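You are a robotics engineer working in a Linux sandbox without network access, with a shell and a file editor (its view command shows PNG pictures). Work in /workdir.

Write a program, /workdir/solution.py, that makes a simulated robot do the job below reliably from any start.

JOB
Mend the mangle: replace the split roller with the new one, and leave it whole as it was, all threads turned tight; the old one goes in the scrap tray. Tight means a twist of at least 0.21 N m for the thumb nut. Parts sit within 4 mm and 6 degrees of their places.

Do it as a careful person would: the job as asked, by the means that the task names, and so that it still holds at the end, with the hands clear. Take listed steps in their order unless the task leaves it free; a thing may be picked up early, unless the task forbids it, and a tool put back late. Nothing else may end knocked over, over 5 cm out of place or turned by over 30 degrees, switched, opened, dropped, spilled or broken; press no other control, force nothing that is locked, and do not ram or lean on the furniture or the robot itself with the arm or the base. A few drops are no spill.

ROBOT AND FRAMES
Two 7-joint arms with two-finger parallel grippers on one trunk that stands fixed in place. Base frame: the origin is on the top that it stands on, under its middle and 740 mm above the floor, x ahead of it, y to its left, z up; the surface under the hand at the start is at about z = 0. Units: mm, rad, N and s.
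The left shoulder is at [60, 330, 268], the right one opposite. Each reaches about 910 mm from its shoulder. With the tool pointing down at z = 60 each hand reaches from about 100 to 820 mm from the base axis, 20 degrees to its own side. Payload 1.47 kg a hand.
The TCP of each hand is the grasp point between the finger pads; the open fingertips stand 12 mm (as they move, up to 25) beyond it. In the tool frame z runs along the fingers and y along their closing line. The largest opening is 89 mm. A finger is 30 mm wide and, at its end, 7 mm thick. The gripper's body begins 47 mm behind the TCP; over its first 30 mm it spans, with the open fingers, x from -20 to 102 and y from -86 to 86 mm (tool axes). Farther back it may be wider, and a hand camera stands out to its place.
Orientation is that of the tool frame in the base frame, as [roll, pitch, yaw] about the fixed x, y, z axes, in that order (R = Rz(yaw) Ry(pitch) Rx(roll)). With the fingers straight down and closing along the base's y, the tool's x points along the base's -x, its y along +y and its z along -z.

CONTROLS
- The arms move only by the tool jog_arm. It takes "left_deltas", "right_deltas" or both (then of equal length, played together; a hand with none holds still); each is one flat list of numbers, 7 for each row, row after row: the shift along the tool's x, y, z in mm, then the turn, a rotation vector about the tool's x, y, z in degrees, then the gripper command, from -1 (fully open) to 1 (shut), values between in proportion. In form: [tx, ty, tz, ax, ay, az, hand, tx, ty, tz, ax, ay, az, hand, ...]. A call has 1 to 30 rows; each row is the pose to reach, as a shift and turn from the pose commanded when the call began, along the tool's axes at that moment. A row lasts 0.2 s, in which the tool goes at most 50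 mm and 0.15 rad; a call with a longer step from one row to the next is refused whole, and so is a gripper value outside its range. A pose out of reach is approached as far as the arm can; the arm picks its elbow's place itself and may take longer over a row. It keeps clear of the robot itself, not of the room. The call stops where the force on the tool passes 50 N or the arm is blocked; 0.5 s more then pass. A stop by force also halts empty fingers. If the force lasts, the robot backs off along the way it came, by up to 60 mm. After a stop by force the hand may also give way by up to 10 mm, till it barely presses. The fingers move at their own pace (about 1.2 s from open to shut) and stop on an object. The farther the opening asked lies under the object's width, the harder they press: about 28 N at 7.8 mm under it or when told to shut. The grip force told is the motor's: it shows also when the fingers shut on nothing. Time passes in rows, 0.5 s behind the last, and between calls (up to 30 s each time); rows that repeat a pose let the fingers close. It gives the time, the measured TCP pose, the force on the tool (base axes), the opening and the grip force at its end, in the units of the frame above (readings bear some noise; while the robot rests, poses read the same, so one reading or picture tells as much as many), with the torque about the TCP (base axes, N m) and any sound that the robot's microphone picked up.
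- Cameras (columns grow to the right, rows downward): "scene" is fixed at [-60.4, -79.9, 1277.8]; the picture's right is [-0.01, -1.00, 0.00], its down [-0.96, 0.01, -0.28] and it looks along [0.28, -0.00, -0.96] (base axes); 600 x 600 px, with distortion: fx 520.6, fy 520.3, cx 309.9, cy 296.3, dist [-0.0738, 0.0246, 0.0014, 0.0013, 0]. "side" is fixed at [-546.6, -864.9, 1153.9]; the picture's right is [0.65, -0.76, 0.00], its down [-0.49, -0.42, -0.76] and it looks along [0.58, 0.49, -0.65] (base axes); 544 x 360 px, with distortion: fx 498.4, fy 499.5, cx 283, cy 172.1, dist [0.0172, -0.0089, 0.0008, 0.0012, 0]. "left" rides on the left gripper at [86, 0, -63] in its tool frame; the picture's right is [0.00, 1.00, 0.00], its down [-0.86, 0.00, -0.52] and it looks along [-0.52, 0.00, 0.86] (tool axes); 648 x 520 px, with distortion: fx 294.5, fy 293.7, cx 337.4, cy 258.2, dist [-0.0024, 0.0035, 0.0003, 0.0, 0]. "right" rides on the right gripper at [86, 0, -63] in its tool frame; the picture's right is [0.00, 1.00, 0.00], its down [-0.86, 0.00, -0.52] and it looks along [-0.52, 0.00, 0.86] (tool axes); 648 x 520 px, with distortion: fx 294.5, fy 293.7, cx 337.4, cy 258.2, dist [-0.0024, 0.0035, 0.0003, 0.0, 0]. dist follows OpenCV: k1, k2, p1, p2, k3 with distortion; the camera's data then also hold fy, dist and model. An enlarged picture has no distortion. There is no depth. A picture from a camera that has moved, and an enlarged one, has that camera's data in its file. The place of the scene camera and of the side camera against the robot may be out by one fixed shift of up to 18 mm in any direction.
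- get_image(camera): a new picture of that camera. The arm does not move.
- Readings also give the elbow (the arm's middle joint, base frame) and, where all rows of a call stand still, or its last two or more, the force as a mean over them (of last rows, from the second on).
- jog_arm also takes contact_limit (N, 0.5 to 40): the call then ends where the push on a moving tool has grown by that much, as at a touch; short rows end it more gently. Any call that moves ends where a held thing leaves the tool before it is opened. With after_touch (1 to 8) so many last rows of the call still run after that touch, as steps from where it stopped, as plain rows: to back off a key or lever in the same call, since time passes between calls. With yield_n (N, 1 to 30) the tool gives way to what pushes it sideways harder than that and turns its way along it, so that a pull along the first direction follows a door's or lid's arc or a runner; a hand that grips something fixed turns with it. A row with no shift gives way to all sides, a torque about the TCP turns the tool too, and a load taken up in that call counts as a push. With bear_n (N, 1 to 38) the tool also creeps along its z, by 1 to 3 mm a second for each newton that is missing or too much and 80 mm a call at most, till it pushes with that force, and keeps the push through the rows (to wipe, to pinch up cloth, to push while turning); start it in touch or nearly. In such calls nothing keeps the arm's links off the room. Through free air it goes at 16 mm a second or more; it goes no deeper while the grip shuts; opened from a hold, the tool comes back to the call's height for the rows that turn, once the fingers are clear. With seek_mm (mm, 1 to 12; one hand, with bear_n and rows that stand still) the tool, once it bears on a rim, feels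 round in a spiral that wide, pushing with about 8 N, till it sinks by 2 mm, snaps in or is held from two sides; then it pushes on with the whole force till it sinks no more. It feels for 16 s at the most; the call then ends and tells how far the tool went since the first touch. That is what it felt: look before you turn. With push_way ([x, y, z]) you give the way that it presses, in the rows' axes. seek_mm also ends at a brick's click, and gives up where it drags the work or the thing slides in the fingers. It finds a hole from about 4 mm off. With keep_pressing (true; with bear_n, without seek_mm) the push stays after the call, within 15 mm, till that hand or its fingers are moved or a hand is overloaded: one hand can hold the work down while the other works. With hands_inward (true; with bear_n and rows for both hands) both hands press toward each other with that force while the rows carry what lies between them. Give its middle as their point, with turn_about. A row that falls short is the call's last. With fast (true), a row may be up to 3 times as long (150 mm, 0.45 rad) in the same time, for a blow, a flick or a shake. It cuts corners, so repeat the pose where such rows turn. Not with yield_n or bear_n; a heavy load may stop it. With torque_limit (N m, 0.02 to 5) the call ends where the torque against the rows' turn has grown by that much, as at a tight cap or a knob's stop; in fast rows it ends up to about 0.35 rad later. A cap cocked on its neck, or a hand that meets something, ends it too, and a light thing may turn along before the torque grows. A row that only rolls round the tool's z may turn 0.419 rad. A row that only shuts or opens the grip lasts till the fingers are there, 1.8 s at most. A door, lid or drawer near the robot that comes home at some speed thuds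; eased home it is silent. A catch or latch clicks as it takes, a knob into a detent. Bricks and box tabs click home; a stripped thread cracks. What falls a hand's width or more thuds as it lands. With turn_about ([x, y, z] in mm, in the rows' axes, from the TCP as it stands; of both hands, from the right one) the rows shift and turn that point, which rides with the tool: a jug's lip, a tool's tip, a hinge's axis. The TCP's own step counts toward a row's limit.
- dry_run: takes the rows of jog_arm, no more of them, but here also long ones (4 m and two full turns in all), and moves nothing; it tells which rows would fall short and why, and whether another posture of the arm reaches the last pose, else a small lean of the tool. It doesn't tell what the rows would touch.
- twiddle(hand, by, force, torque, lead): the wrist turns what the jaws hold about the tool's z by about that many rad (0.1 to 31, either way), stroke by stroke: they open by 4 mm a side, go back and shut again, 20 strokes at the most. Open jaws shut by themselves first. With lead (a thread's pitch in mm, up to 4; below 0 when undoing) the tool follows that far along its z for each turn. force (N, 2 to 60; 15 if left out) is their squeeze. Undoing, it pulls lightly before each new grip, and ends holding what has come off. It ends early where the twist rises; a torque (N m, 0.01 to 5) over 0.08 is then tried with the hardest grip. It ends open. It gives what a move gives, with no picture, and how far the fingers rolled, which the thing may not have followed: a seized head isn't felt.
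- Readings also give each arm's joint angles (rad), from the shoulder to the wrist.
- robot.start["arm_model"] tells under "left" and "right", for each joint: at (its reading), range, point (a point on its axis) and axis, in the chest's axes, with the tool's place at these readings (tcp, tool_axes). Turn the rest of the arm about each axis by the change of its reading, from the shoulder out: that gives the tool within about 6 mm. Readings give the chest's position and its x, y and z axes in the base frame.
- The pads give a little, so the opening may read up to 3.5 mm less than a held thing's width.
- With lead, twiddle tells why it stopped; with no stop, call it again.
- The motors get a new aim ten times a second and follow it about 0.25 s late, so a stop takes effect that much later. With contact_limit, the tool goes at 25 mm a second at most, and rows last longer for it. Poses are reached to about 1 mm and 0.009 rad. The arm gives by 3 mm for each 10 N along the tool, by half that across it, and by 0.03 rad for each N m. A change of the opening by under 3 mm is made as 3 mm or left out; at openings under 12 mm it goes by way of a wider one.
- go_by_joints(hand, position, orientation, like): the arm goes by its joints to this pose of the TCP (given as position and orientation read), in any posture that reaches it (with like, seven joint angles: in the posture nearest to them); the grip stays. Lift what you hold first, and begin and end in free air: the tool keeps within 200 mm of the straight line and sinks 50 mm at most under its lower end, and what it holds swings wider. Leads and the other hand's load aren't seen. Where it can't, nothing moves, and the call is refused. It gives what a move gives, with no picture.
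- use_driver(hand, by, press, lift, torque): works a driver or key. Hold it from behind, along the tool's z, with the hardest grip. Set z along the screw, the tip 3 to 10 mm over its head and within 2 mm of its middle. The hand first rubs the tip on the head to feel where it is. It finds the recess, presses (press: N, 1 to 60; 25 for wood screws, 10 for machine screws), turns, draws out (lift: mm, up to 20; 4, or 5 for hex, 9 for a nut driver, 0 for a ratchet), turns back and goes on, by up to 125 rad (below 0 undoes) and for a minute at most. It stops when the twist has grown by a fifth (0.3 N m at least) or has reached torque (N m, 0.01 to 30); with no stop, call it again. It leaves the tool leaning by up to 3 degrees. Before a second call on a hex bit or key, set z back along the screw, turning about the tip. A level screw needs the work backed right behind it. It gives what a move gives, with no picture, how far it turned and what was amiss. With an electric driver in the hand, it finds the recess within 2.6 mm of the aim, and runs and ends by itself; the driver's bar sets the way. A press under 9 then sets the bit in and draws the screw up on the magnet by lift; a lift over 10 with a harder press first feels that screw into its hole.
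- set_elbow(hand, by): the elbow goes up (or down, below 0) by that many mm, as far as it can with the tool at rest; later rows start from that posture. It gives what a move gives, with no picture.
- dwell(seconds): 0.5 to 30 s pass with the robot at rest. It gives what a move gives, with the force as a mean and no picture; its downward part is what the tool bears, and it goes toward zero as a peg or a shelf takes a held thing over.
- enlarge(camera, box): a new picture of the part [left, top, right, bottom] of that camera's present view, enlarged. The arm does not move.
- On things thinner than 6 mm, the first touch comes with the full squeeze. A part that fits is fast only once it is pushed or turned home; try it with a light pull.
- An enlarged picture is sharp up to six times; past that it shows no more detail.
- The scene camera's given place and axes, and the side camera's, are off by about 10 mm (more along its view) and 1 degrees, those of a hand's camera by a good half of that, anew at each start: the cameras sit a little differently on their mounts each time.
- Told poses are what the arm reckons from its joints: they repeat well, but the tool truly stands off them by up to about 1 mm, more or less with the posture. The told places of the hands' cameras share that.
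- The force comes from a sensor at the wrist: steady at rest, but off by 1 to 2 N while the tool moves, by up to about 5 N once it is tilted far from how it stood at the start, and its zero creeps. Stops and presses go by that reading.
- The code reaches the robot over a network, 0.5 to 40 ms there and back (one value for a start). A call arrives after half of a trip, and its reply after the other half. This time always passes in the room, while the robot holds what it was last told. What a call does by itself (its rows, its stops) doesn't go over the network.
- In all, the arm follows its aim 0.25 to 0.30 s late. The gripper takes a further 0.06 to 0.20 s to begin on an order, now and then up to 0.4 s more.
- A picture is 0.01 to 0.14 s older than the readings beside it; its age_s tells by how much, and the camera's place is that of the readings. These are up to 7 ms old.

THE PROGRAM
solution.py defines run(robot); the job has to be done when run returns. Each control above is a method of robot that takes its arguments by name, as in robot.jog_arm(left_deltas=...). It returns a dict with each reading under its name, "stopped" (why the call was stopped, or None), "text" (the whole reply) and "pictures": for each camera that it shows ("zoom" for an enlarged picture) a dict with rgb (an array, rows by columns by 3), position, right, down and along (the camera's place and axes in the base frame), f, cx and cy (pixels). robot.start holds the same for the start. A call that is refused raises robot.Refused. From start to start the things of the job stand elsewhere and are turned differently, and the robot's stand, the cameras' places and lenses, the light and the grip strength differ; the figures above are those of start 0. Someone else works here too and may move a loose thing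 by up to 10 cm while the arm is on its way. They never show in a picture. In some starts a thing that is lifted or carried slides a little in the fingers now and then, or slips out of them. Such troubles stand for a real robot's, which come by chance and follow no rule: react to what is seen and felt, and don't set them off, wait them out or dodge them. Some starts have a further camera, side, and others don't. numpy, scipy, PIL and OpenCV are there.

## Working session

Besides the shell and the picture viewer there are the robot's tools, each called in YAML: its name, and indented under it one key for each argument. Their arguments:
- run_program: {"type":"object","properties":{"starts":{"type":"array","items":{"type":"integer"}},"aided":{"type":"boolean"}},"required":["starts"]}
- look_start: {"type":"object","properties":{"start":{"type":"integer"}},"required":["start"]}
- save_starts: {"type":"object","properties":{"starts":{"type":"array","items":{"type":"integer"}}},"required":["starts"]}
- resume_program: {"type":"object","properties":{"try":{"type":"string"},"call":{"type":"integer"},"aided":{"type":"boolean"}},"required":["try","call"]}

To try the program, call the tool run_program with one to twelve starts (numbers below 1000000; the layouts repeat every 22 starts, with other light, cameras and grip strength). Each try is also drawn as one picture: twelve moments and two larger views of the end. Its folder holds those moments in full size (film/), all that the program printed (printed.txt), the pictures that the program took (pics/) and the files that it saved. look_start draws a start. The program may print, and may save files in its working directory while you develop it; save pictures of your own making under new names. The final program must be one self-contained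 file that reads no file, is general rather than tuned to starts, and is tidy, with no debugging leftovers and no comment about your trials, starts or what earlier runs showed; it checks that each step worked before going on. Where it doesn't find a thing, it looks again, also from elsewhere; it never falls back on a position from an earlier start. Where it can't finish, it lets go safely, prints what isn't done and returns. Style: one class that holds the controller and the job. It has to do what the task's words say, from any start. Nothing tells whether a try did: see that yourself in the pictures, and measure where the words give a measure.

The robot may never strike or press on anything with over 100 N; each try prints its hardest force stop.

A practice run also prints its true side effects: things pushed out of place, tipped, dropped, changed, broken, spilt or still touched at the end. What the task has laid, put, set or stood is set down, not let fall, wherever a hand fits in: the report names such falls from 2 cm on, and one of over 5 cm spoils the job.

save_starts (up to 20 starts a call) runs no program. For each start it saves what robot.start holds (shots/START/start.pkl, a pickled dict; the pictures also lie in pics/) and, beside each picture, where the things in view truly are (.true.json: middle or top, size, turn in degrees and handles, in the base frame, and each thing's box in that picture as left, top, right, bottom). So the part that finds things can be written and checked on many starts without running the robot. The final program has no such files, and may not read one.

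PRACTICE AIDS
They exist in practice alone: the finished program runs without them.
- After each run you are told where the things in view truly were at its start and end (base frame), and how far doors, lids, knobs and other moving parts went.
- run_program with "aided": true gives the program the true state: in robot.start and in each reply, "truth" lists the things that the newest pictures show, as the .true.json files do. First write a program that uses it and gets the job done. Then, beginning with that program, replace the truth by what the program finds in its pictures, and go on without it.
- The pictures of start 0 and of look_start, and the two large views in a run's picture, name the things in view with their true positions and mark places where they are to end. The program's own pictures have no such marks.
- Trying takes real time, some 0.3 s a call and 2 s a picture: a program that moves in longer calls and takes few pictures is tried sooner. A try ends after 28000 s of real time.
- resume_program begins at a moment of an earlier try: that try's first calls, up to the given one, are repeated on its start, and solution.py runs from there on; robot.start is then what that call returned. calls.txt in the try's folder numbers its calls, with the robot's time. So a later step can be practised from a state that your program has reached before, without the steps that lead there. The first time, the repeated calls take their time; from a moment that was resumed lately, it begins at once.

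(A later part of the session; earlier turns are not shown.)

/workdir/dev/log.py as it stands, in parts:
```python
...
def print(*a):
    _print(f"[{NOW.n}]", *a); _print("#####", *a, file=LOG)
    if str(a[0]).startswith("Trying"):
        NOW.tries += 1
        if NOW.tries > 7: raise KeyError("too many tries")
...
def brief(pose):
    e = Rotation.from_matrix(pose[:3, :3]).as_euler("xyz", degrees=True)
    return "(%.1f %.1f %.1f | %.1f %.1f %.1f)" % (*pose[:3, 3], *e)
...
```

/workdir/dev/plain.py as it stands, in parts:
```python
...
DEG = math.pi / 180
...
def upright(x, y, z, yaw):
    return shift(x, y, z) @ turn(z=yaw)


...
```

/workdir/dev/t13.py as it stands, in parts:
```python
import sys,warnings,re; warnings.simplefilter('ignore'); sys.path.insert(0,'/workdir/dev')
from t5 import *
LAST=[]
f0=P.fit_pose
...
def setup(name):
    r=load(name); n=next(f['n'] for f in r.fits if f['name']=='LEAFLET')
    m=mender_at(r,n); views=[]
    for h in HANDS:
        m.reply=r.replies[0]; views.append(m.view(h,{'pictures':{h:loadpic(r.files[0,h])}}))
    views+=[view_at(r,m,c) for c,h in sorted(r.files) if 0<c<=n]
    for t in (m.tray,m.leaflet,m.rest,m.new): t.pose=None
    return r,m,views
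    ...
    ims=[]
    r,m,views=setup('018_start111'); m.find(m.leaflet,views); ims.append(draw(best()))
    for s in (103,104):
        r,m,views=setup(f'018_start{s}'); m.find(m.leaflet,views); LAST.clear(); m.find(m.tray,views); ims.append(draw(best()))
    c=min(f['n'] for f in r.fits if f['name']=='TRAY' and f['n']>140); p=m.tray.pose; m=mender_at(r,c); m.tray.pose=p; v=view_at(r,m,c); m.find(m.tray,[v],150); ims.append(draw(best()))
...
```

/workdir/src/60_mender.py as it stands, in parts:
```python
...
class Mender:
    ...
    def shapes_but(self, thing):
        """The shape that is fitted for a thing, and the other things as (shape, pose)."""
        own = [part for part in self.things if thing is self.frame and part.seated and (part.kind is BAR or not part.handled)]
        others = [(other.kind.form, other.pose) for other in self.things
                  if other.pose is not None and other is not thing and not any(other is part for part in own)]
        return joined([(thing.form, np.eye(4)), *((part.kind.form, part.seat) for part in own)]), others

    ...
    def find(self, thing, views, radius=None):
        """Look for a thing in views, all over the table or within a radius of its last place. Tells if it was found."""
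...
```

View /workdir/pics/m.png

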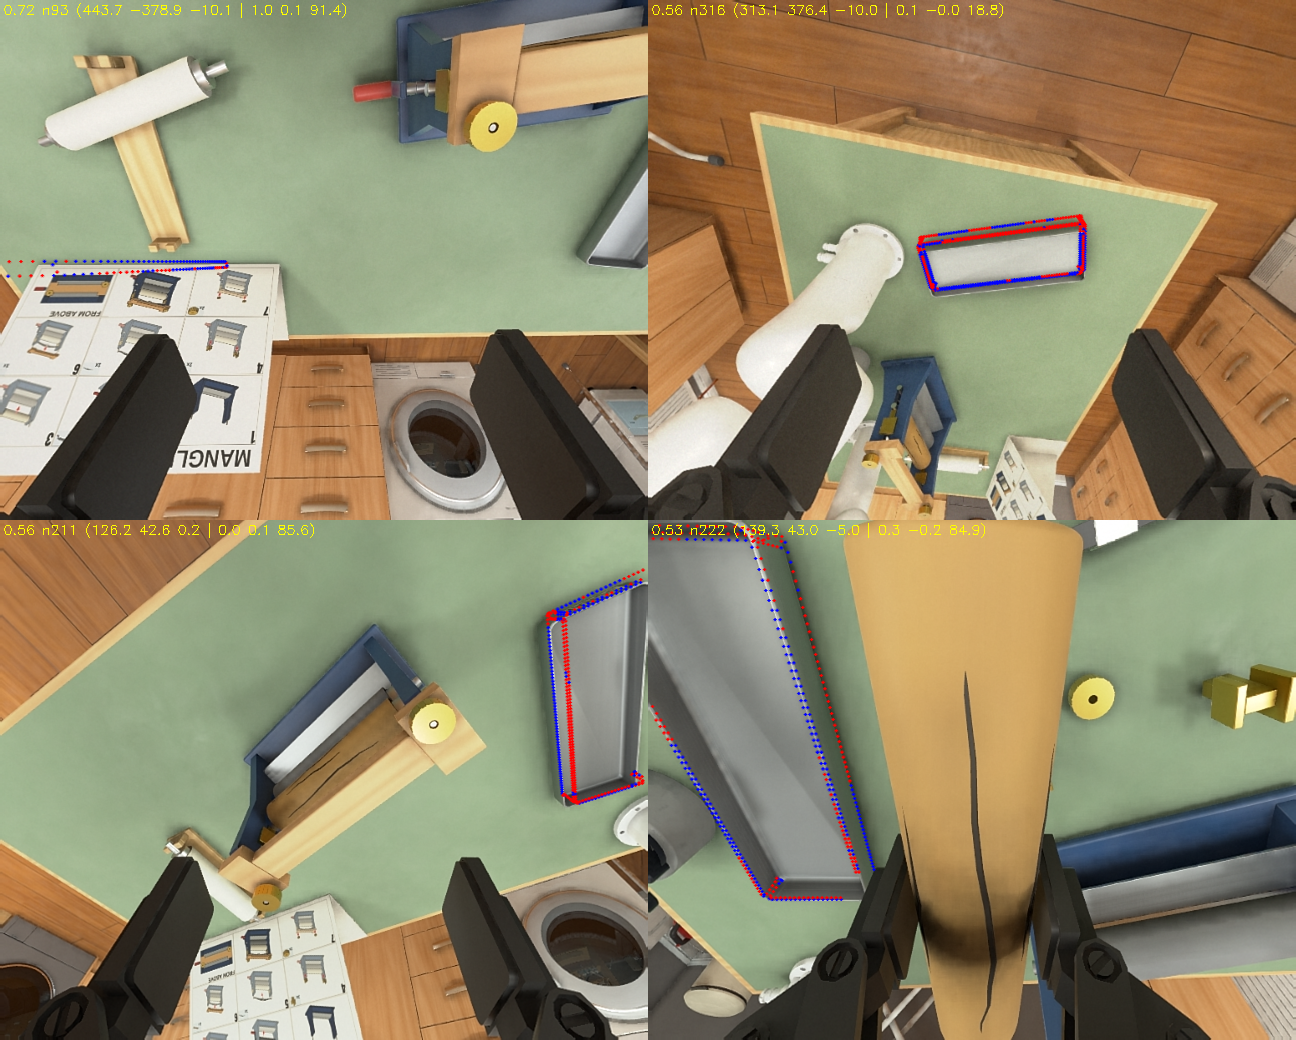

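```bash
cd /workdir; python3 - <<'E' 2>&1 | cut -c1-200
import sys; sys.path.insert(0,'/workdir/dev')
from t13 import *
r,m,views=setup('018_start111')
lp=P.likely_poses
def lp2(*a):
    f=lp(*a); print('likely',[(round(float(s),2),brief(p)) for s,p in f]); return f
P.likely_poses=lp2
m.find(m.leaflet,views)
for fit,v,_,_ in LAST: print([i for i,w in enumerate(views) if w is v],brief(fit.pose),'%.2f'%fit.share,fit.count)
LAST.clear()
form,others=m.shapes_but(m.leaflet)
for i,v in enumerate(views):
    fit=f0([v],form,upright(613,-301,0,-math.pi/2),[15,15,6,.012,.012,.08],None,others); print(i,brief(fit.pose),'%.2f'%fit.share,fit.count)
for s in (103,104,110):
    r,m,views=setup(f'018_start{s}'); m.find(m.leaflet,views); LAST.clear(); m.find(m.tray,views)
    for fit,v,_,_ in LAST: print([i for i,w in enumerate(views) if w is v],brief(fit.pose),'%.2f'%fit.share,fit.count)
    T={t['name']:t for t in r.replies[0]['truth']}['scrap']; form,others=m.shapes_but(m.tray); print(T['top'],T['yaw'])
    print([(i,round(fit.share,2),fit.count) for i,v in enumerate(views) for fit in [f0([v],form,upright(*T['top'][:2],0,(T['yaw']+90)*DEG),[2,2,1,.003,.003,.01],None,others)]])
E
```

```text
likely [(0.32, '(454.0 -312.0 -10.0 | 0.0 0.0 90.0)'), (0.3, '(454.0 -372.0 -10.0 | 0.0 0.0 90.0)'), (0.29, '(454.0 -252.0 -10.0 | 0.0 0.0 90.0)')]
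[3] (451.4 -319.6 -16.6 | 2.4 -0.0 89.5) 0.37 192
[1] (453.8 -326.3 -7.4 | 0.9 -0.3 94.9) 0.59 111
[3] (456.1 -362.6 -4.9 | -0.3 -0.3 94.6) 0.20 192
[1] (443.7 -378.9 -10.1 | 1.0 0.1 91.4) 0.72 93
[3] (456.9 -237.4 -11.4 | -0.0 0.1 91.5) 0.36 192
[1] (444.3 -294.9 -14.0 | 0.2 0.3 89.5) 0.50 117
0 (618.8 -294.3 -0.6 | 0.9 0.5 -92.1) 0.80 54
1 (616.9 -283.1 0.2 | 0.6 0.7 -89.6) 0.84 125
2 (627.0 -291.1 -4.0 | 1.1 0.9 -89.5) 0.96 92
3 (613.9 -282.4 2.8 | 1.4 -0.7 -90.4) 0.82 124
4 (613.0 -301.0 0.0 | 0.0 0.0 -90.0) 0.00 0
5 (613.0 -301.0 0.0 | 0.0 0.0 -90.0) 0.00 0
6 (613.0 -301.0 0.0 | 0.0 0.0 -90.0) 0.00 0
7 (638.3 -304.4 4.1 | -0.1 -0.1 -89.4) 0.79 34
8 (617.3 -285.5 -0.7 | 0.2 0.0 -90.8) 0.91 45
9 (613.0 -301.0 0.0 | 0.0 0.0 -90.0) 0.00 0
likely [(0.27, '(556.0 -474.0 -10.0 | 0.0 0.0 -90.0)'), (0.2, '(556.0 -414.0 -10.0 | 0.0 0.0 -90.0)'), (0.17, '(214.0 390.0 -10.0 | 0.0 0.0 12.0)')]
likely [(0.37, '(322.0 396.0 0.0 | 0.0 0.0 18.0)'), (0.26, '(172.0 354.0 0.0 | 0.0 0.0 12.0)'), (0.24, '(628.0 -318.0 0.0 | 0.0 0.0 0.0)')]
[2] (313.1 376.4 -10.0 | 0.1 -0.0 18.8) 0.56 316
[7] (307.0 401.3 -1.1 | -0.1 0.2 17.3) 0.41 280
[2] (177.6 350.0 -1.2 | 0.0 -0.0 6.1) 0.29 259
[7] (185.8 361.8 0.9 | -0.1 -0.0 14.4) 0.33 168
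[0] (625.1 -312.8 -0.6 | -0.0 0.0 0.5) 0.53 209
[8] (627.6 -315.6 -0.3 | 0.0 0.0 0.4) 0.36 214
[318.0, 364.0, 4.0] -71.0
[(0, np.float64(0.88), 169), (1, np.float64(0.86), 98), (2, np.float64(0.65), 314), (3, np.float64(0.83), 252), (4, 0.0, 0), (5, np.float64(0.62), 221), (6, np.float64(0.59), 200), (7, np.float64(0.79
likely [(0.2, '(892.0 300.0 -10.0 | 0.0 0.0 0.0)'), (0.15, '(832.0 300.0 -10.0 | 0.0 0.0 0.0)')]
likely [(0.43, '(124.0 54.0 0.0 | 0.0 0.0 84.0)'), (0.3, '(874.0 30.0 0.0 | 0.0 0.0 90.0)'), (0.3, '(118.0 -6.0 0.0 | 0.0 0.0 84.0)')]
[7] (126.2 42.6 0.2 | 0.0 0.1 85.6) 0.56 211
[4] (122.6 48.6 -0.0 | -0.0 -0.0 85.6) 0.49 187
[0] (878.0 16.2 0.7 | -0.0 0.1 91.7) 0.37 296
[9] (879.6 30.0 1.7 | 0.1 -0.0 90.1) 0.39 217
[4] (118.1 -6.0 -0.4 | -0.0 -0.0 85.6) 0.26 219
[7] (122.9 21.1 -2.7 | 0.0 0.2 85.7) 0.36 210
[143.0, 45.0, 4.0] -5.0
[(0, np.float64(0.71), 17), (1, np.float64(0.57), 174), (2, np.float64(0.71), 343), (3, np.float64(0.76), 350), (4, np.float64(0.88), 199), (5, np.float64(0.73), 123), (6, np.float64(0.85), 125), (7, 
likely [(0.27, '(550.0 -444.0 -10.0 | 0.0 0.0 -90.0)'), (0.2, '(550.0 -384.0 -10.0 | 0.0 0.0 -90.0)'), (0.19, '(550.0 -504.0 -10.0 | 0.0 0.0 -90.0)')]
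likely [(0.38, '(352.0 366.0 0.0 | 0.0 0.0 174.0)'), (0.26, '(622.0 -294.0 0.0 | 0.0 0.0 0.0)'), (0.25, '(304.0 402.0 0.0 | 0.0 0.0 174.0)')]
[0] (345.5 371.2 -7.4 | -0.3 -0.1 174.5) 0.70 370
[2] (344.6 369.7 -4.4 | 0.1 -0.1 174.5) 0.70 312
[0] (625.5 -299.7 1.4 | -0.0 -0.1 -2.9) 0.47 239
[1] (625.8 -287.3 -2.4 | 0.0 0.1 -0.2) 0.41 179
[2] (335.1 384.3 13.1 | 0.2 0.0 174.7) 0.75 312
[0] (320.4 384.0 0.5 | -0.0 0.0 174.5) 0.43 294
[345.0, 371.0, 4.0] -96.0
[(0, np.float64(0.62), 360), (1, np.float64(0.86), 109), (2, np.float64(0.66), 312), (3, np.float64(0.8), 308), (4, np.float64(0.77), 284), (5, np.float64(0.74), 106), (6, 0.0, 0), (7, 0.0, 0), (8, np
```

```bash
cd /workdir; wc -l src/*; cat src/00_head.py src/10_solids.py src/20_things.py
```

```text
  108 src/00_head.py
   89 src/10_solids.py
   99 src/20_things.py
  175 src/30_vision.py
   92 src/35_search.py
  169 src/40_arms.py
  101 src/50_grips.py
  915 src/60_mender.py
 1748 total
"""Mend the mangle: strip it from the top, change the split roller, build it up again.

Lengths are in mm and angles in rad. Poses are 4 x 4 matrices in the robot's base frame. Parts are found
by fitting their shapes to the edges in the hand cameras' pictures; the arms' ways are tried on a model
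of the robot and the table before they are driven.
"""
import itertools
import math
from types import SimpleNamespace as Record

import cv2
import numpy as np
from scipy.optimize import least_squares
from scipy.spatial import ConvexHull
from scipy.spatial.transform import Rotation

DEG = math.pi / 180
HANDS = ("left", "right")
UP = np.array([0.0, 0.0, 1.0])


# ---------------------------------------------------------------------------------------------- poses

def shift(x=0.0, y=0.0, z=0.0):
    pose = np.eye(4)
    pose[:3, 3] = x, y, z
    return pose


def turn(x=0.0, y=0.0, z=0.0):
    """Pose of a rotation vector."""
    pose = np.eye(4)
    pose[:3, :3] = cv2.Rodrigues(np.array([x, y, z], float))[0]
    return pose


def inverse(pose):
    back = np.eye(4)
    back[:3, :3] = pose[:3, :3].T
    back[:3, 3] = -pose[:3, :3].T @ pose[:3, 3]
    return back


def pose_of(six):
    return shift(*six[:3]) @ turn(*six[3:])


def six_of(pose):
    return np.concatenate([pose[:3, 3], Rotation.from_matrix(pose[:3, :3]).as_rotvec()])


def moved(pose, points):
    return np.asarray(points, float) @ pose[:3, :3].T + pose[:3, 3]


def raised(pose, by):
    return shift(z=by) @ pose


def heading(pose):
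    return math.atan2(pose[1, 0], pose[0, 0])


def tilt(pose):
    return math.acos(np.clip(pose[2, 2], -1, 1))


def wrapped(angle):
    return (angle + math.pi) % (2 * math.pi) - math.pi


def upright(x, y, z, yaw):
    return shift(x, y, z) @ turn(z=yaw)


def hanging(x, y, z, yaw):
    """Tool pose with the fingers straight down and the camera's side towards the heading yaw."""
    return upright(x, y, z, yaw) @ turn(x=math.pi)


def gap(a, b):
    """Distance and angle between two poses."""
    six = six_of(inverse(a) @ b)
    return np.linalg.norm(six[:3]), np.linalg.norm(six[3:])


def between(start, goal, share, turn_share):
    six = six_of(inverse(start) @ goal)
    return start @ pose_of(np.r_[six[:3] * share, six[3:] * turn_share])


def straight(start, goal, step=45.0):
    """Poses along the straight way from start to goal, each within one row of the one before."""
    six = six_of(inverse(start) @ goal)
    count = max(1, math.ceil(np.linalg.norm(six[:3]) / step), math.ceil(np.linalg.norm(six[3:]) / 0.14))
    return [start @ pose_of(six * (index + 1) / count) for index in range(count)]


def adjoint(pose):
    """Carries a small shift and turn from a pose's own axes into the axes that the pose is given in."""
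    rotation = pose[:3, :3]
    return np.block([[rotation, cross_matrix(pose[:3, 3]) @ rotation], [np.zeros((3, 3)), rotation]])


def cross_matrix(v):
    return np.array([[0, -v[2], v[1]], [v[2], 0, -v[0]], [-v[1], v[0], 0]])


# --------------------------------------------------------------------------------------------- shapes

def solid(points, colour="any"):
    """Convex body with its face planes, and its edges with the normals of the faces beside them."""
    points = np.asarray(points, float)
    hull = ConvexHull(points)
    edges = []
    for face, neighbours in enumerate(hull.neighbors):
        for corner, other in enumerate(neighbours):
            normals = hull.equations[[face, other], :3]
            if face < other and normals[0] @ normals[1] < 0.99999:
                edges.append((points[np.delete(hull.simplices[face], corner)], normals))
    corners = points[hull.vertices]
    middle = (corners.min(0) + corners.max(0)) / 2
    return Record(corners=corners, planes=np.unique(hull.equations.round(6), axis=0), edges=edges, middle=middle,
                  radius=np.linalg.norm(corners - middle, axis=1).max(), colour=colour)


def box(xs, ys, zs, colour="any", ease=0.0):
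    """Box between two values of each coordinate, its edges rounded with the radius ease."""
    corners = np.array(list(itertools.product(xs, ys, zs)), float)
    if ease:
        outward = np.sign(corners - corners.mean(0))
        bulges = np.r_[np.eye(3), (1 - np.eye(3)) / math.sqrt(2)]
        corners = ((corners - ease * outward)[:, None] + ease * outward[:, None] * bulges).reshape(-1, 3)
    return solid(corners, colour)


def rod(radius, ends, colour="any", axis=2, at=(0, 0), sides=36):
    """Cylinder along a coordinate axis; at holds its other two coordinates."""
    ring = [(at[0] + radius * math.cos(a), at[1] + radius * math.sin(a)) for a in np.arange(sides) * 2 * math.pi / sides]
    return solid([(*point[:axis], end, *point[axis:]) for point in ring for end in ends], colour)


def depth_in(body, points):
    """How far points lie inside a convex body; below 0 outside."""
    return -(points @ body.planes[:, :3].T + body.planes[:, 3]).max(1)


def shape(solids, spacing, bores=()):
    """A thing made of convex bodies, with points along its edges. A bore (x, y, z, radius) adds the rim of a hole
    in a top face."""
    marks = []
    for body in solids:
        found = []
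        for (a, b), normals in body.edges:
            length = np.linalg.norm(b - a)
            count = round(length / spacing + 0.3)
            for share in (np.arange(count) + 0.5) / count:
                found.append([a + share * (b - a), (b - a) / length, *normals])
        found = np.array(found)
        for other in solids:
            if other is not body:
                found = found[depth_in(other, found[:, 0]) < -0.05]
        marks.append(found)
    for x, y, z, radius in bores:
        marks.append([[(x + radius * math.cos(a), y + radius * math.sin(a), z), (-math.sin(a), math.cos(a), 0), UP, UP]
                      for a in np.arange(16) * math.pi / 8])
    marks = np.concatenate(marks)
    bend = (marks[:, 2] * marks[:, 3]).sum(1)
    return Record(solids=solids, points=marks[:, 0], tangents=marks[:, 1], normals=marks[:, 2:],
                  sharp=(bend < 0.5) | (bend > 0.99999), corners=np.concatenate([body.corners for body in solids]))


def outposts_of(form, count=40):
    """Points of a shape that lie as far from each other as they can."""
    points = np.r_[form.corners, form.points]
    chosen, apart = [], np.linalg.norm(points - points.mean(0), axis=1)
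    for _ in range(count):
        chosen.append(points[apart.argmax()])
        apart = np.linalg.norm(points[:, None] - chosen, axis=2).min(1)
    return np.array(chosen)


def joined(things):
    """One shape made of several, given as (shape, pose)."""
    solids = []
    for form, pose in things:
        for body in form.solids:
            normals = body.planes[:, :3] @ pose[:3, :3].T
            solids.append(Record(planes=np.c_[normals, body.planes[:, 3] - normals @ pose[:3, 3]], radius=body.radius,
                                 middle=moved(pose, body.middle), corners=moved(pose, body.corners), colour=body.colour))
    return Record(solids=solids, corners=np.concatenate([body.corners for body in solids]),
                  points=np.concatenate([moved(pose, form.points) for form, pose in things]),
                  tangents=np.concatenate([form.tangents @ pose[:3, :3].T for form, pose in things]),
                  normals=np.concatenate([form.normals @ pose[:3, :3].T for form, pose in things]),
                  sharp=np.concatenate([form.sharp for form, _ in things]))


def frame_shape():
    """The mangle's frame with the crank roller: x runs along the rollers, the origin lies on the table."""
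    solids = [box((-140, 140), (-70, 70), (0, 12), "blue", ease=2.5), rod(22, (-99.7, 99.7), None, axis=0, at=(0, 85)),
              solid([(x, y, z) for x in (-112, 112) for y, z in ((-42, 39), (42, 39), (0, 56))], None)]
    for end in (1, -1):
        faces = (112 * end, 128 * end)
        solids.append(rod(2.95, (202, 234), None, at=(120 * end, 20 * end), sides=16))
        solids.append(solid([(x, y, z) for x in faces for y, z in ((-60, 12), (60, 12), (-42, 79), (42, 79))], "blue"))
        for side in (1, -1):
            cheek = [(x, side * y, z) for x in faces for y in (7, 33.5) for z in (110, 199)]
            top = [(x, side * y, 202) for x in (112.4 * end, 127.6 * end) for y in (8.8, 30)]
            haunch = [(x, side * y, z) for x in faces for y, z in ((7, 79), (42, 79), (33.5, 110), (7, 110))]
            solids += [solid(cheek + top, "blue"), solid(haunch, "blue")]
    return shape(solids, 4)


def spring_shape():
    stations = [0, 11, 28, 45, 62, 80, 104, 128]
    solids = [box((-11, 11), (-7.5, 7.5), (7.4, 22.5), ease=0.5)]
    for end, (inner, outer) in itertools.product((1, -1), zip(stations[1:], stations[2:])):
        thickness = 3 * (1 + (outer <= 80) + (outer <= 45))
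        solids.append(solid([(end * x, y, 12.5 * max(0, 1 - (x / 104) ** 2) + z)
                             for x in (inner, outer) for y in (-5.9, 5.9) for z in (0, thickness)]))
    return shape(solids, 2.5)


def roller_shape(colour):
    return shape([rod(22, (-99.7, 99.7), colour, axis=0), rod(15.8, (-109.5, 109.5), None, axis=0),
                  rod(6.1, (-136, 136), None, axis=0, sides=16)], 4)


def tray_shape():
    wall = ((0, 4), (0, 30), (3, 30), (3, 9))
    return shape([box((-155, 155), (-55, 55), (0, 4), "pale"),
                  *(solid([(x, side * (55 - inset), z) for x in (-149, 149) for inset, z in wall]) for side in (1, -1)),
                  *(solid([(end * (155 - inset), y, z) for y in (-49, 49) for inset, z in wall]) for end in (1, -1))], 5)


def finger_shape(opening):
    """What the fingers hide from the hand's camera, in the tool's frame."""
    half, tip = opening / 2, fingertip(opening)
    joints = ((16.5, -0.7, 8.5, -30, 1), (17, -0.7, 15, -62, -20), (20, -4, 30, -85, -48))
    fingers = [box((-x, x), (side * (half + inner), side * (half + outer)), (tip + back, tip + front))
               for x, inner, outer, back, front in joints for side in (1, -1)]
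    return Record(solids=[*fingers, box((-20, 20), (-50, 50), (-60, -46))])


def fingertip(opening):
    """How far the fingertips stand beyond the TCP."""
    return math.sqrt(55 ** 2 - (opening / 2 - 9) ** 2) - 30


def kind_of(form, levels, repeat=math.pi, extra=(), tumbles=(), **facts):
    """A kind of thing. It is looked for in slices at the levels, and looks the same after a turn by repeat.
    The boxes round its bodies, and the extra ones, are what the arms keep clear of. Its rests are the poses in
    which it can lie on the table: upright, and after each of the tumbles (degrees about its x and y)."""
    boxes = np.array([(body.corners.min(0), body.corners.max(0)) for body in (*form.solids, *extra)])
    turns = [turn(*np.radians(tumble)) for tumble in ((0, 0), *tumbles)]
    rests = [raised(pose, -moved(pose, form.corners)[:, 2].min()) for pose in turns]
    return Record(form=form, levels=levels, repeat=repeat, boxes=boxes, rests=rests, outposts=outposts_of(form), **facts)


# A part is gripped at its width, at the height pinch over its origin, which then lies depth beyond the TCP. The
# camera's side of the hand points to one of its headings. It enters the mangle with its origin at the height entry.
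FRAME = kind_of(frame_shape(), (6, 150, 210), extra=[box((-205, 205), (-20, 20), (15, 105))])
NUT = kind_of(shape([rod(14.9, (5, 17)), rod(8.2, (0, 5))], 2, bores=[(0, 0, 17, 2.7)]), (11,), repeat=0,
              tumbles=((90, 0), (180, 0)), width=30, weight=0.6, pinch=11, depth=17, headings=(0,), along=0, entry=234, play=0.5)
BAR = kind_of(shape([box((-104, 104), (-18, 18), (0, 16), "wood", ease=1.75),
                     *(box((101.1 * end, 139 * end), (-33, 33), (0, 16), "wood") for end in (1, -1))],
                    3, bores=[(120, 20, 16, 3.55), (-120, -20, 16, 3.55)]), (8,),
              width=36, weight=1.6, pinch=8, depth=19, headings=(0, math.pi), along=32, entry=234, play=0.6)
SPRING = kind_of(spring_shape(), (2, 8, 14), tumbles=((90, 0),),
                 width=15, weight=1.35, pinch=15, depth=16, headings=(0, math.pi), along=0, entry=202, play=1.2)
BLOCK = kind_of(shape([box((-9.1, 9.1), (-5.8, 5.8), (0, 43.8), ease=0.5), box((-14.4, -9.1), (-14.9, 14.9), (20, 44), ease=0.5),
                       box((9.1, 14.6), (-14.9, 14.9), (20, 52), ease=0.5)], 1.5), (10, 35), repeat=2 * math.pi,
                tumbles=((90, 0), (-90, 0), (0, 90), (0, -90), (0, -161.2)), width=29, weight=1.3, pinch=38, depth=18,
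                headings=(math.pi / 2, -math.pi / 2), along=0, entry=202, play=1.2)
ROLLER = kind_of(roller_shape("pale"), (0,),
                 width=44, weight=6.0, pinch=0, depth=12, headings=(0, math.pi), along=0, entry=208, play=2.2)
TRAY = kind_of(tray_shape(), (3,))
REST = kind_of(shape([box((-130, 130), (-30, 30), (0, 8), "wood"),
                      *(box((114 * end, 126 * end), (-20, 20), (8, 37), "wood") for end in (1, -1))], 5), (6,))
LEAFLET = kind_of(shape([solid([(x, y + thick, z) for x in (-210, 210) for y, z in ((-96, 10), (80, 280)) for thick in (0, 12)],
                               "pale")], 8), (25, 130, 240), repeat=2 * math.pi)
LEAFLET.boxes = np.array([((-215, 0.68 * z - 102, 0), (215, 102, z + 45)) for z in range(0, 265, 45)])

STACK = (("first thumb nut", NUT, upright(120, 20, 218, 0)),
         ("second thumb nut", NUT, upright(-120, -20, 218, math.pi)),
         ("top bar", BAR, shift(z=202)),
         ("leaf spring", SPRING, shift(z=178)),
         ("first bearing block", BLOCK, shift(120, 0, 134)),
         ("second bearing block", BLOCK, upright(-120, 0, 134, math.pi)))
ROLLER_SEAT = shift(z=128.6)
TRAY_SEAT = shift(z=26)
BLOCK_LEAN = shift(z=20) @ turn(y=-2 * DEG) @ shift(z=-20)  # swings a block's foot outward, past the roller's collar
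THREAD_TURNS, THREAD_PITCH = 6.0, 1.0
TIGHT_TWIST, WANTED_TWIST = 0.21, 0.28
```

```bash
cd /workdir; cat src/30_vision.py src/35_search.py
```

```text
# --------------------------------------------------------------------------------------------- vision

def camera_of(picture):
    """The told pose of a picture's camera."""
    pose = shift(*picture["position"])
    pose[:3, :3] = Rotation.from_matrix(np.array([picture[axis] for axis in ("right", "down", "along")]).T).as_matrix()
    return pose


def view_of(picture):
    """A picture without distortion."""
    rgb = np.ascontiguousarray(picture["rgb"][:, :, :3], np.uint8)
    lens = np.array([[picture["f"], 0, picture["cx"]], [0, picture.get("fy", picture["f"]), picture["cy"]], [0, 0, 1.0]])
    if np.any(picture.get("dist", 0)):
        maps = cv2.initUndistortRectifyMap(lens, np.array(picture["dist"], float), None, lens, rgb.shape[1::-1], cv2.CV_32F)
        rgb = cv2.remap(rgb, *maps, cv2.INTER_CUBIC, borderMode=cv2.BORDER_REPLICATE)
    tone = np.sqrt(cv2.GaussianBlur(rgb.astype(np.float32), (0, 0), 0.7) + 12) * 22
    return Record(rgb=rgb, tone=tone, lens=lens, size=np.array(rgb.shape[1::-1]))


def project(view, points):
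    """Pixels and depths of points."""
    local = moved(inverse(view.pose), points)
    depth = local[..., 2]
    return local[..., :2] / np.maximum(depth, 1)[..., None] * view.lens[[0, 1], [0, 1]] + view.lens[:2, 2], depth


def in_picture(view, points, border=2):
    pixels, depth = project(view, points)
    return (depth > 20) & (pixels >= border).all(-1) & (pixels <= view.size - 1 - border).all(-1)


def hidden(eye, points, things):
    """Which points are hidden from the eye by things, given as (shape, pose)."""
    covered = np.zeros(len(points), bool)
    for form, pose in things:
        back = inverse(pose)
        start, rays = moved(back, eye), (points - eye) @ back[:3, :3].T
        lengths = np.linalg.norm(rays, axis=1)
        for body in form.solids:
            offset = body.middle - start
            near = np.flatnonzero(~covered & (offset @ offset - (rays @ offset / lengths) ** 2 < body.radius ** 2))
            if len(near):
                speed = rays[near] @ body.planes[:, :3].T
                speed[np.abs(speed) < 1e-9] = 1e-9
                cross = -(body.planes[:, :3] @ start + body.planes[:, 3]) / speed
                enter = np.where(speed < 0, cross, 0).max(1)
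                leave = np.minimum(np.where(speed > 0, cross, 1).min(1), 1)
                covered[near[(leave - enter) * lengths[near] > 0.6]] = True
    return covered


def behind_robot(view, points):
    rays, centres = points - view.pose[:3, 3], view.balls.centres - view.pose[:3, 3]
    lengths = np.linalg.norm(rays, axis=1, keepdims=True)
    along = np.clip(rays @ centres.T / lengths, 0, lengths)
    return ((centres ** 2).sum(1) - 2 * along * (rays @ centres.T) / lengths + along ** 2 < view.balls.radii ** 2).any(1)


def visible_edges(view, form, pose, others=()):
    """The edge points of a shape that a view shows, and the direction across the edge in the picture."""
    eye = moved(inverse(pose), view.pose[:3, 3])
    sight = eye - form.points
    facing = np.einsum("nij,nj->ni", form.normals, sight / np.linalg.norm(sight, axis=1)[:, None])
    outline = (facing[:, 0] > 0) != (facing[:, 1] > 0)
    index = np.flatnonzero(outline | form.sharp & (facing.min(1) > 0.1))
    points = moved(pose, form.points[index])
    keep = in_picture(view, points, 4)
    index, points = index[keep], points[keep]
    keep = ~hidden(view.pose[:3, 3], points, [(form, pose), *others, *view.covers]) & ~behind_robot(view, points)
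    index, points = index[keep], points[keep]
    pixels = project(view, points)[0]
    along = project(view, points + 0.1 * form.tangents[index] @ pose[:3, :3].T)[0] - pixels
    along /= np.linalg.norm(along, axis=1)[:, None] + 1e-12
    return Record(index=index, points=points, pixels=pixels, along=along, across=along[:, ::-1] * [1, -1],
                  outline=outline[index])


def edge_profiles(view, edges, reach):
    """Strength of the change of colour across each edge point, at offsets from -reach to reach pixels."""
    steps = np.arange(-reach - 1, reach + 2)
    line = edges.pixels[:, None] + edges.across[:, None] * steps[None, :, None]
    colours = sum(cv2.remap(view.tone, (line + edges.along[:, None] * side).astype(np.float32), None, cv2.INTER_LINEAR,
                            borderMode=cv2.BORDER_REPLICATE) for side in (-2, -1, 0, 1, 2)) / 5
    return np.linalg.norm(colours[:, 2:] - colours[:, :-2], axis=2) / 2


def edge_peaks(profiles):
    """Offsets and strengths of the three strongest edges in each profile."""
    left, middle, right = profiles[:, :-2], profiles[:, 1:-1], profiles[:, 2:]
    peaks = np.where((middle > left) & (middle >= right), middle, 0)
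    offsets = np.arange(peaks.shape[1]) - peaks.shape[1] // 2 + 0.5 * (left - right) / np.minimum(left + right - 2 * middle, -1e-6)
    best = np.argsort(-peaks, axis=1)[:, :3]
    return np.take_along_axis(offsets, best, 1), np.take_along_axis(peaks, best, 1)


def edge_slopes(view, edges, pivot):
    """How many pixels each edge point moves across its edge for a small shift and turn in the pivot's axes."""
    local = moved(inverse(view.pose), edges.points)
    focal = view.lens[[0, 1], [0, 1]] * edges.across / local[:, 2:]
    slope = np.c_[focal, -(focal * local[:, :2]).sum(1) / local[:, 2]] @ view.pose[:3, :3].T @ pivot[:3, :3]
    return np.c_[slope, np.cross(moved(inverse(pivot), edges.points), slope)]


def sweep_edges(views, form, pose, pivot, spread, others):
    """The shift and turn within about the spread that lays most edge points on edges of the pictures."""
    tables = []
    for view in views:
        edges = visible_edges(view, form, pose, others)
        if len(edges.index) >= 8:
            slopes = edge_slopes(view, edges, pivot) * spread
            reach = int(np.clip(2 * np.median(np.linalg.norm(slopes, axis=1)) + 3, 4, 70))
            strength = edge_profiles(view, edges, reach)
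            strength = strength / (strength + 0.5 * strength.max(1, keepdims=True) + 6) * (0.5 + edges.outline[:, None])
            every = 1 + len(slopes) // 300
            tables.append((slopes[::every], strength[::every].astype(np.float32), reach))
    random = np.random.default_rng(0)
    best = np.zeros((1, 6))
    for scale, count in ((0.8, 3000), (0.35, 1500), (0.15, 1000), (0.06, 600)) if tables else ():
        tries = np.r_[best, best[random.integers(len(best), size=count)] + random.normal(size=(count, 6)) * scale]
        score = -0.004 * (tries ** 2).sum(1)
        for slopes, strength, reach in tables:
            soft = cv2.GaussianBlur(strength, (0, 1), max(0.5, 0.16 * scale * reach))
            soft -= soft.mean(1, keepdims=True)
            soft[:, [0, -1]] = 0
            columns = np.clip(np.rint(tries @ slopes.T).astype(int) + reach, 0, 2 * reach)
            score += soft[np.arange(len(slopes)), columns].mean(1) / len(tables)
        best = tries[np.argsort(-score)[:max(1, count // 100)]]
    return best[0] * spread


def fit_pose(views, form, pose, spread, pivot=None, others=(), sweep=True):
    """Lay a shape on the edges in the views. The spread tells how far the pose may be off, as a shift along and a
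    turn about the axes of the pivot. Gives the pose, the share of the outline that lies on edges, how many points
    of the outline are in sight, and the information matrix of the fit."""
    pivot = shift(*pose[:3, 3]) if pivot is None else pivot
    spread = np.asarray(spread, float) + 1e-6
    inner = inverse(pivot) @ pose
    six = sweep_edges(views, form, pose, pivot, spread, others) if sweep else np.zeros(6)
    fit = Record(pose=pose, share=0.0, count=0, information=np.eye(6) * 1e-9, places=np.zeros((0, 3)), hits=np.zeros(0))
    for width in (3.0, 2.0, 1.2, 0.8, 0.8):
        pose = pivot @ pose_of(six) @ inner
        rows = []
        for number, view in enumerate(views):
            edges = visible_edges(view, form, pose, others)
            if len(edges.index):
                rows.append((edge_slopes(view, edges, pivot @ shift(*six[:3])), edges.outline,
                             np.c_[edges.pixels, np.full(len(edges.index), 100 * number)],
                             *edge_peaks(edge_profiles(view, edges, int(2.5 * width) + 2))))
        if not rows:
            return fit
        slopes, outline, places, offsets, strengths = (np.concatenate(column) for column in zip(*rows))
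        trust = np.clip((strengths - 2) / 8, 0, 1) * np.sqrt(strengths / (strengths.max(1, keepdims=True) + 1e-6))
        step = np.zeros(6)
        for _ in range(4):
            weights = trust * np.exp(-0.5 * ((offsets - (slopes @ step)[:, None]) / width) ** 2)
            pick = weights.argmax(1)[:, None]
            miss = np.take_along_axis(offsets, pick, 1)[:, 0]
            weight = np.take_along_axis(weights, pick, 1)[:, 0] * np.where(outline, 1.0, 0.4)
            information = slopes.T @ (slopes * weight[:, None]) * 0.5
            step = np.linalg.solve(information + np.diag(spread ** -2.0), slopes.T @ (weight * miss) * 0.5 - six / spread ** 2)
        six = six_of(shift(*(six + step)[:3]) @ turn(*step[3:]) @ turn(*six[3:]))
        hits = ((np.abs(offsets - (slopes @ step)[:, None]) < 1.0) & (strengths > 4)).any(1)
        fit = Record(pose=pivot @ pose_of(six) @ inner, share=hits[outline].sum() / max(1, outline.sum()),
                     count=int(outline.sum()), information=information, places=places, hits=hits)
    return fit


def outdoes(fit, rival):
    """Whether a fit is better than a rival, judged only by the edge points in which the two differ."""
    apart = np.linalg.norm(fit.places[:, None] - rival.places, axis=2) > 2.5
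    own, other = fit.hits[apart.all(1)], rival.hits[apart.all(0)]
    return own.sum() / (len(own) + 4) > other.sum() / (len(other) + 4) + 0.05




def colour_masks(view):
    """Sort the pixels by their colour against the table's, which is the greenest large area."""
    logs = np.log(cv2.GaussianBlur(view.rgb.astype(np.float32), (0, 0), 1.0) + 6)
    tints = logs @ np.array([[1, 0, 0], [-1, -1, 1], [0, 1, 0]], np.float32)
    some = tints[::4, ::4].reshape(-1, 3)
    some = some[some[:, 2] >= np.percentile(some[:, 2], 20)]
    green = -some[:, 0] - 0.45 * some[:, 1]
    table = np.median(some[green >= np.percentile(green, 85)], axis=0)
    for _ in range(3):
        apart = np.abs(some - table)[:, :2].max(1)
        table = np.median(some[apart <= apart.min() + 0.05], axis=0)
    red, blue, light = np.moveaxis(tints - table, 2, 0)
    bare = (np.hypot(red, blue) < 0.08) & (light > -0.7)
    masks = {"table": bare, "any": ~bare, "blue": (blue - 1.5 * red > 0.2) & (light < -0.2), "wood": (red > 0.1) & (blue < 0.06),
             "pale": (red > 0.04) & (red < 0.22) & (blue > 0.07) & (blue < 0.3) & (light > -0.6)}
    return {colour: mask.astype(np.uint8) for colour, mask in masks.items()}


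def unhidden(view, things):
    """Mask of the pixels that show neither the robot nor the things, given as (shape, pose)."""
    mask = np.ones(view.rgb.shape[:2], np.uint8)
    for pixel, depth, radius in zip(*project(view, view.balls.centres), view.balls.radii):
        if depth > radius + 30:
            cv2.circle(mask, tuple(pixel.astype(int).tolist()), int(1.25 * radius * view.lens[0, 0] / depth), 0, -1)
    for form, pose in (*things, *view.covers):
        for body in form.solids:
            pixels, depth = project(view, moved(pose, body.corners))
            if (depth > 5).sum() > 2:
                cv2.fillConvexPoly(mask, cv2.convexHull(pixels[depth > 5].astype(np.int32)), 0)
    return cv2.erode(mask, np.ones((5, 5), np.uint8))


def share_beside_table(views, form, pose, others):
    """The share of a shape's outline that has the bare table beside it in the views."""
    flags = [False]
    for view in views:
        edges = visible_edges(view, form, pose, others)
        pixels = edges.pixels + np.multiply.outer((-3, 3), edges.across)
        columns, rows = np.rint(pixels[:, edges.outline]).astype(int).T
        flags += list(view.colours["table"][rows, columns].any(1))
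    return np.mean(flags)


def grid_of(xs, ys):
    return np.dstack([*np.meshgrid(xs, ys), np.zeros((len(ys), len(xs)))])


def colour_counts(views, masks, colour, points):
    """How many views show each point of a grid, and how many of them show it in the colour."""
    seen, hits = np.zeros((2, *points.shape[:2]), np.float32)
    for view, mask in zip(views, masks):
        pixels, depth = project(view, points)
        states = cv2.remap(mask * (1 + view.colours[colour]), pixels.astype(np.float32), None, cv2.INTER_NEAREST) * (depth > 20)
        seen += states > 0
        hits += states > 1
    return seen, hits


def likely_poses(views, masks, kind, form, lying, grid, allowed):
    """Where on the grid a shape that lies this way matches the colours in the views best: (score, pose), best first."""
    cell = grid[0, 1, 0] - grid[0, 0, 0]
    corners = moved(lying, form.corners)
    steps = np.arange(-1, 1.001, 1 / (np.abs(corners[:, :2]).max() * 1.15 // cell + 6))
    steps *= cell / (steps[1] - steps[0])
    patch, layers = grid_of(steps, steps), []
    for z in moved(lying, [(0, 0, level) for level in kind.levels])[:, 2]:
        local = moved(inverse(lying), patch.reshape(-1, 3) + z * UP)
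        for colour in {body.colour for body in form.solids} - {None}:
            inside = np.any([depth_in(body, local) > -cell / 3 for body in form.solids if body.colour == colour], axis=0)
            if inside.any():
                inside = inside.reshape(patch.shape[:2]).astype(np.float32)
                ring = cv2.dilate(inside, np.ones((9, 9))) - cv2.dilate(inside, np.ones((3, 3)))
                seen, hits = colour_counts(views, masks, colour, grid + z * UP)
                layers.append(((hits - seen / 2) / (seen + 0.2), inside / inside.sum() - ring / ring.sum()))
    best, yaws = np.full(grid.shape[:2], -1.0), np.zeros(grid.shape[:2])
    for yaw in np.arange(0, (2 * math.pi if tilt(lying) > 0.5 else kind.repeat) + 1e-3, 6 * DEG):
        spin = cv2.getRotationMatrix2D((len(steps) // 2,) * 2, -yaw / DEG, 1)
        score = sum(cv2.filter2D(evidence, -1, cv2.warpAffine(kernel, spin, kernel.shape), borderType=cv2.BORDER_CONSTANT)
                    for evidence, kernel in layers) / len(layers)
        yaws[score > best] = yaw
        best = np.maximum(best, score)
    best[~allowed] = -1
    found = []
    while len(found) < 3 and best.max() > max([0.15] + [0.6 * score for score, _ in found]):
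        peak = np.unravel_index(best.argmax(), best.shape)
        found.append((best[peak], upright(*grid[peak], yaws[peak]) @ lying))
        best[np.linalg.norm(grid - grid[peak], axis=2) < 10 * cell] = -1
    return found
```

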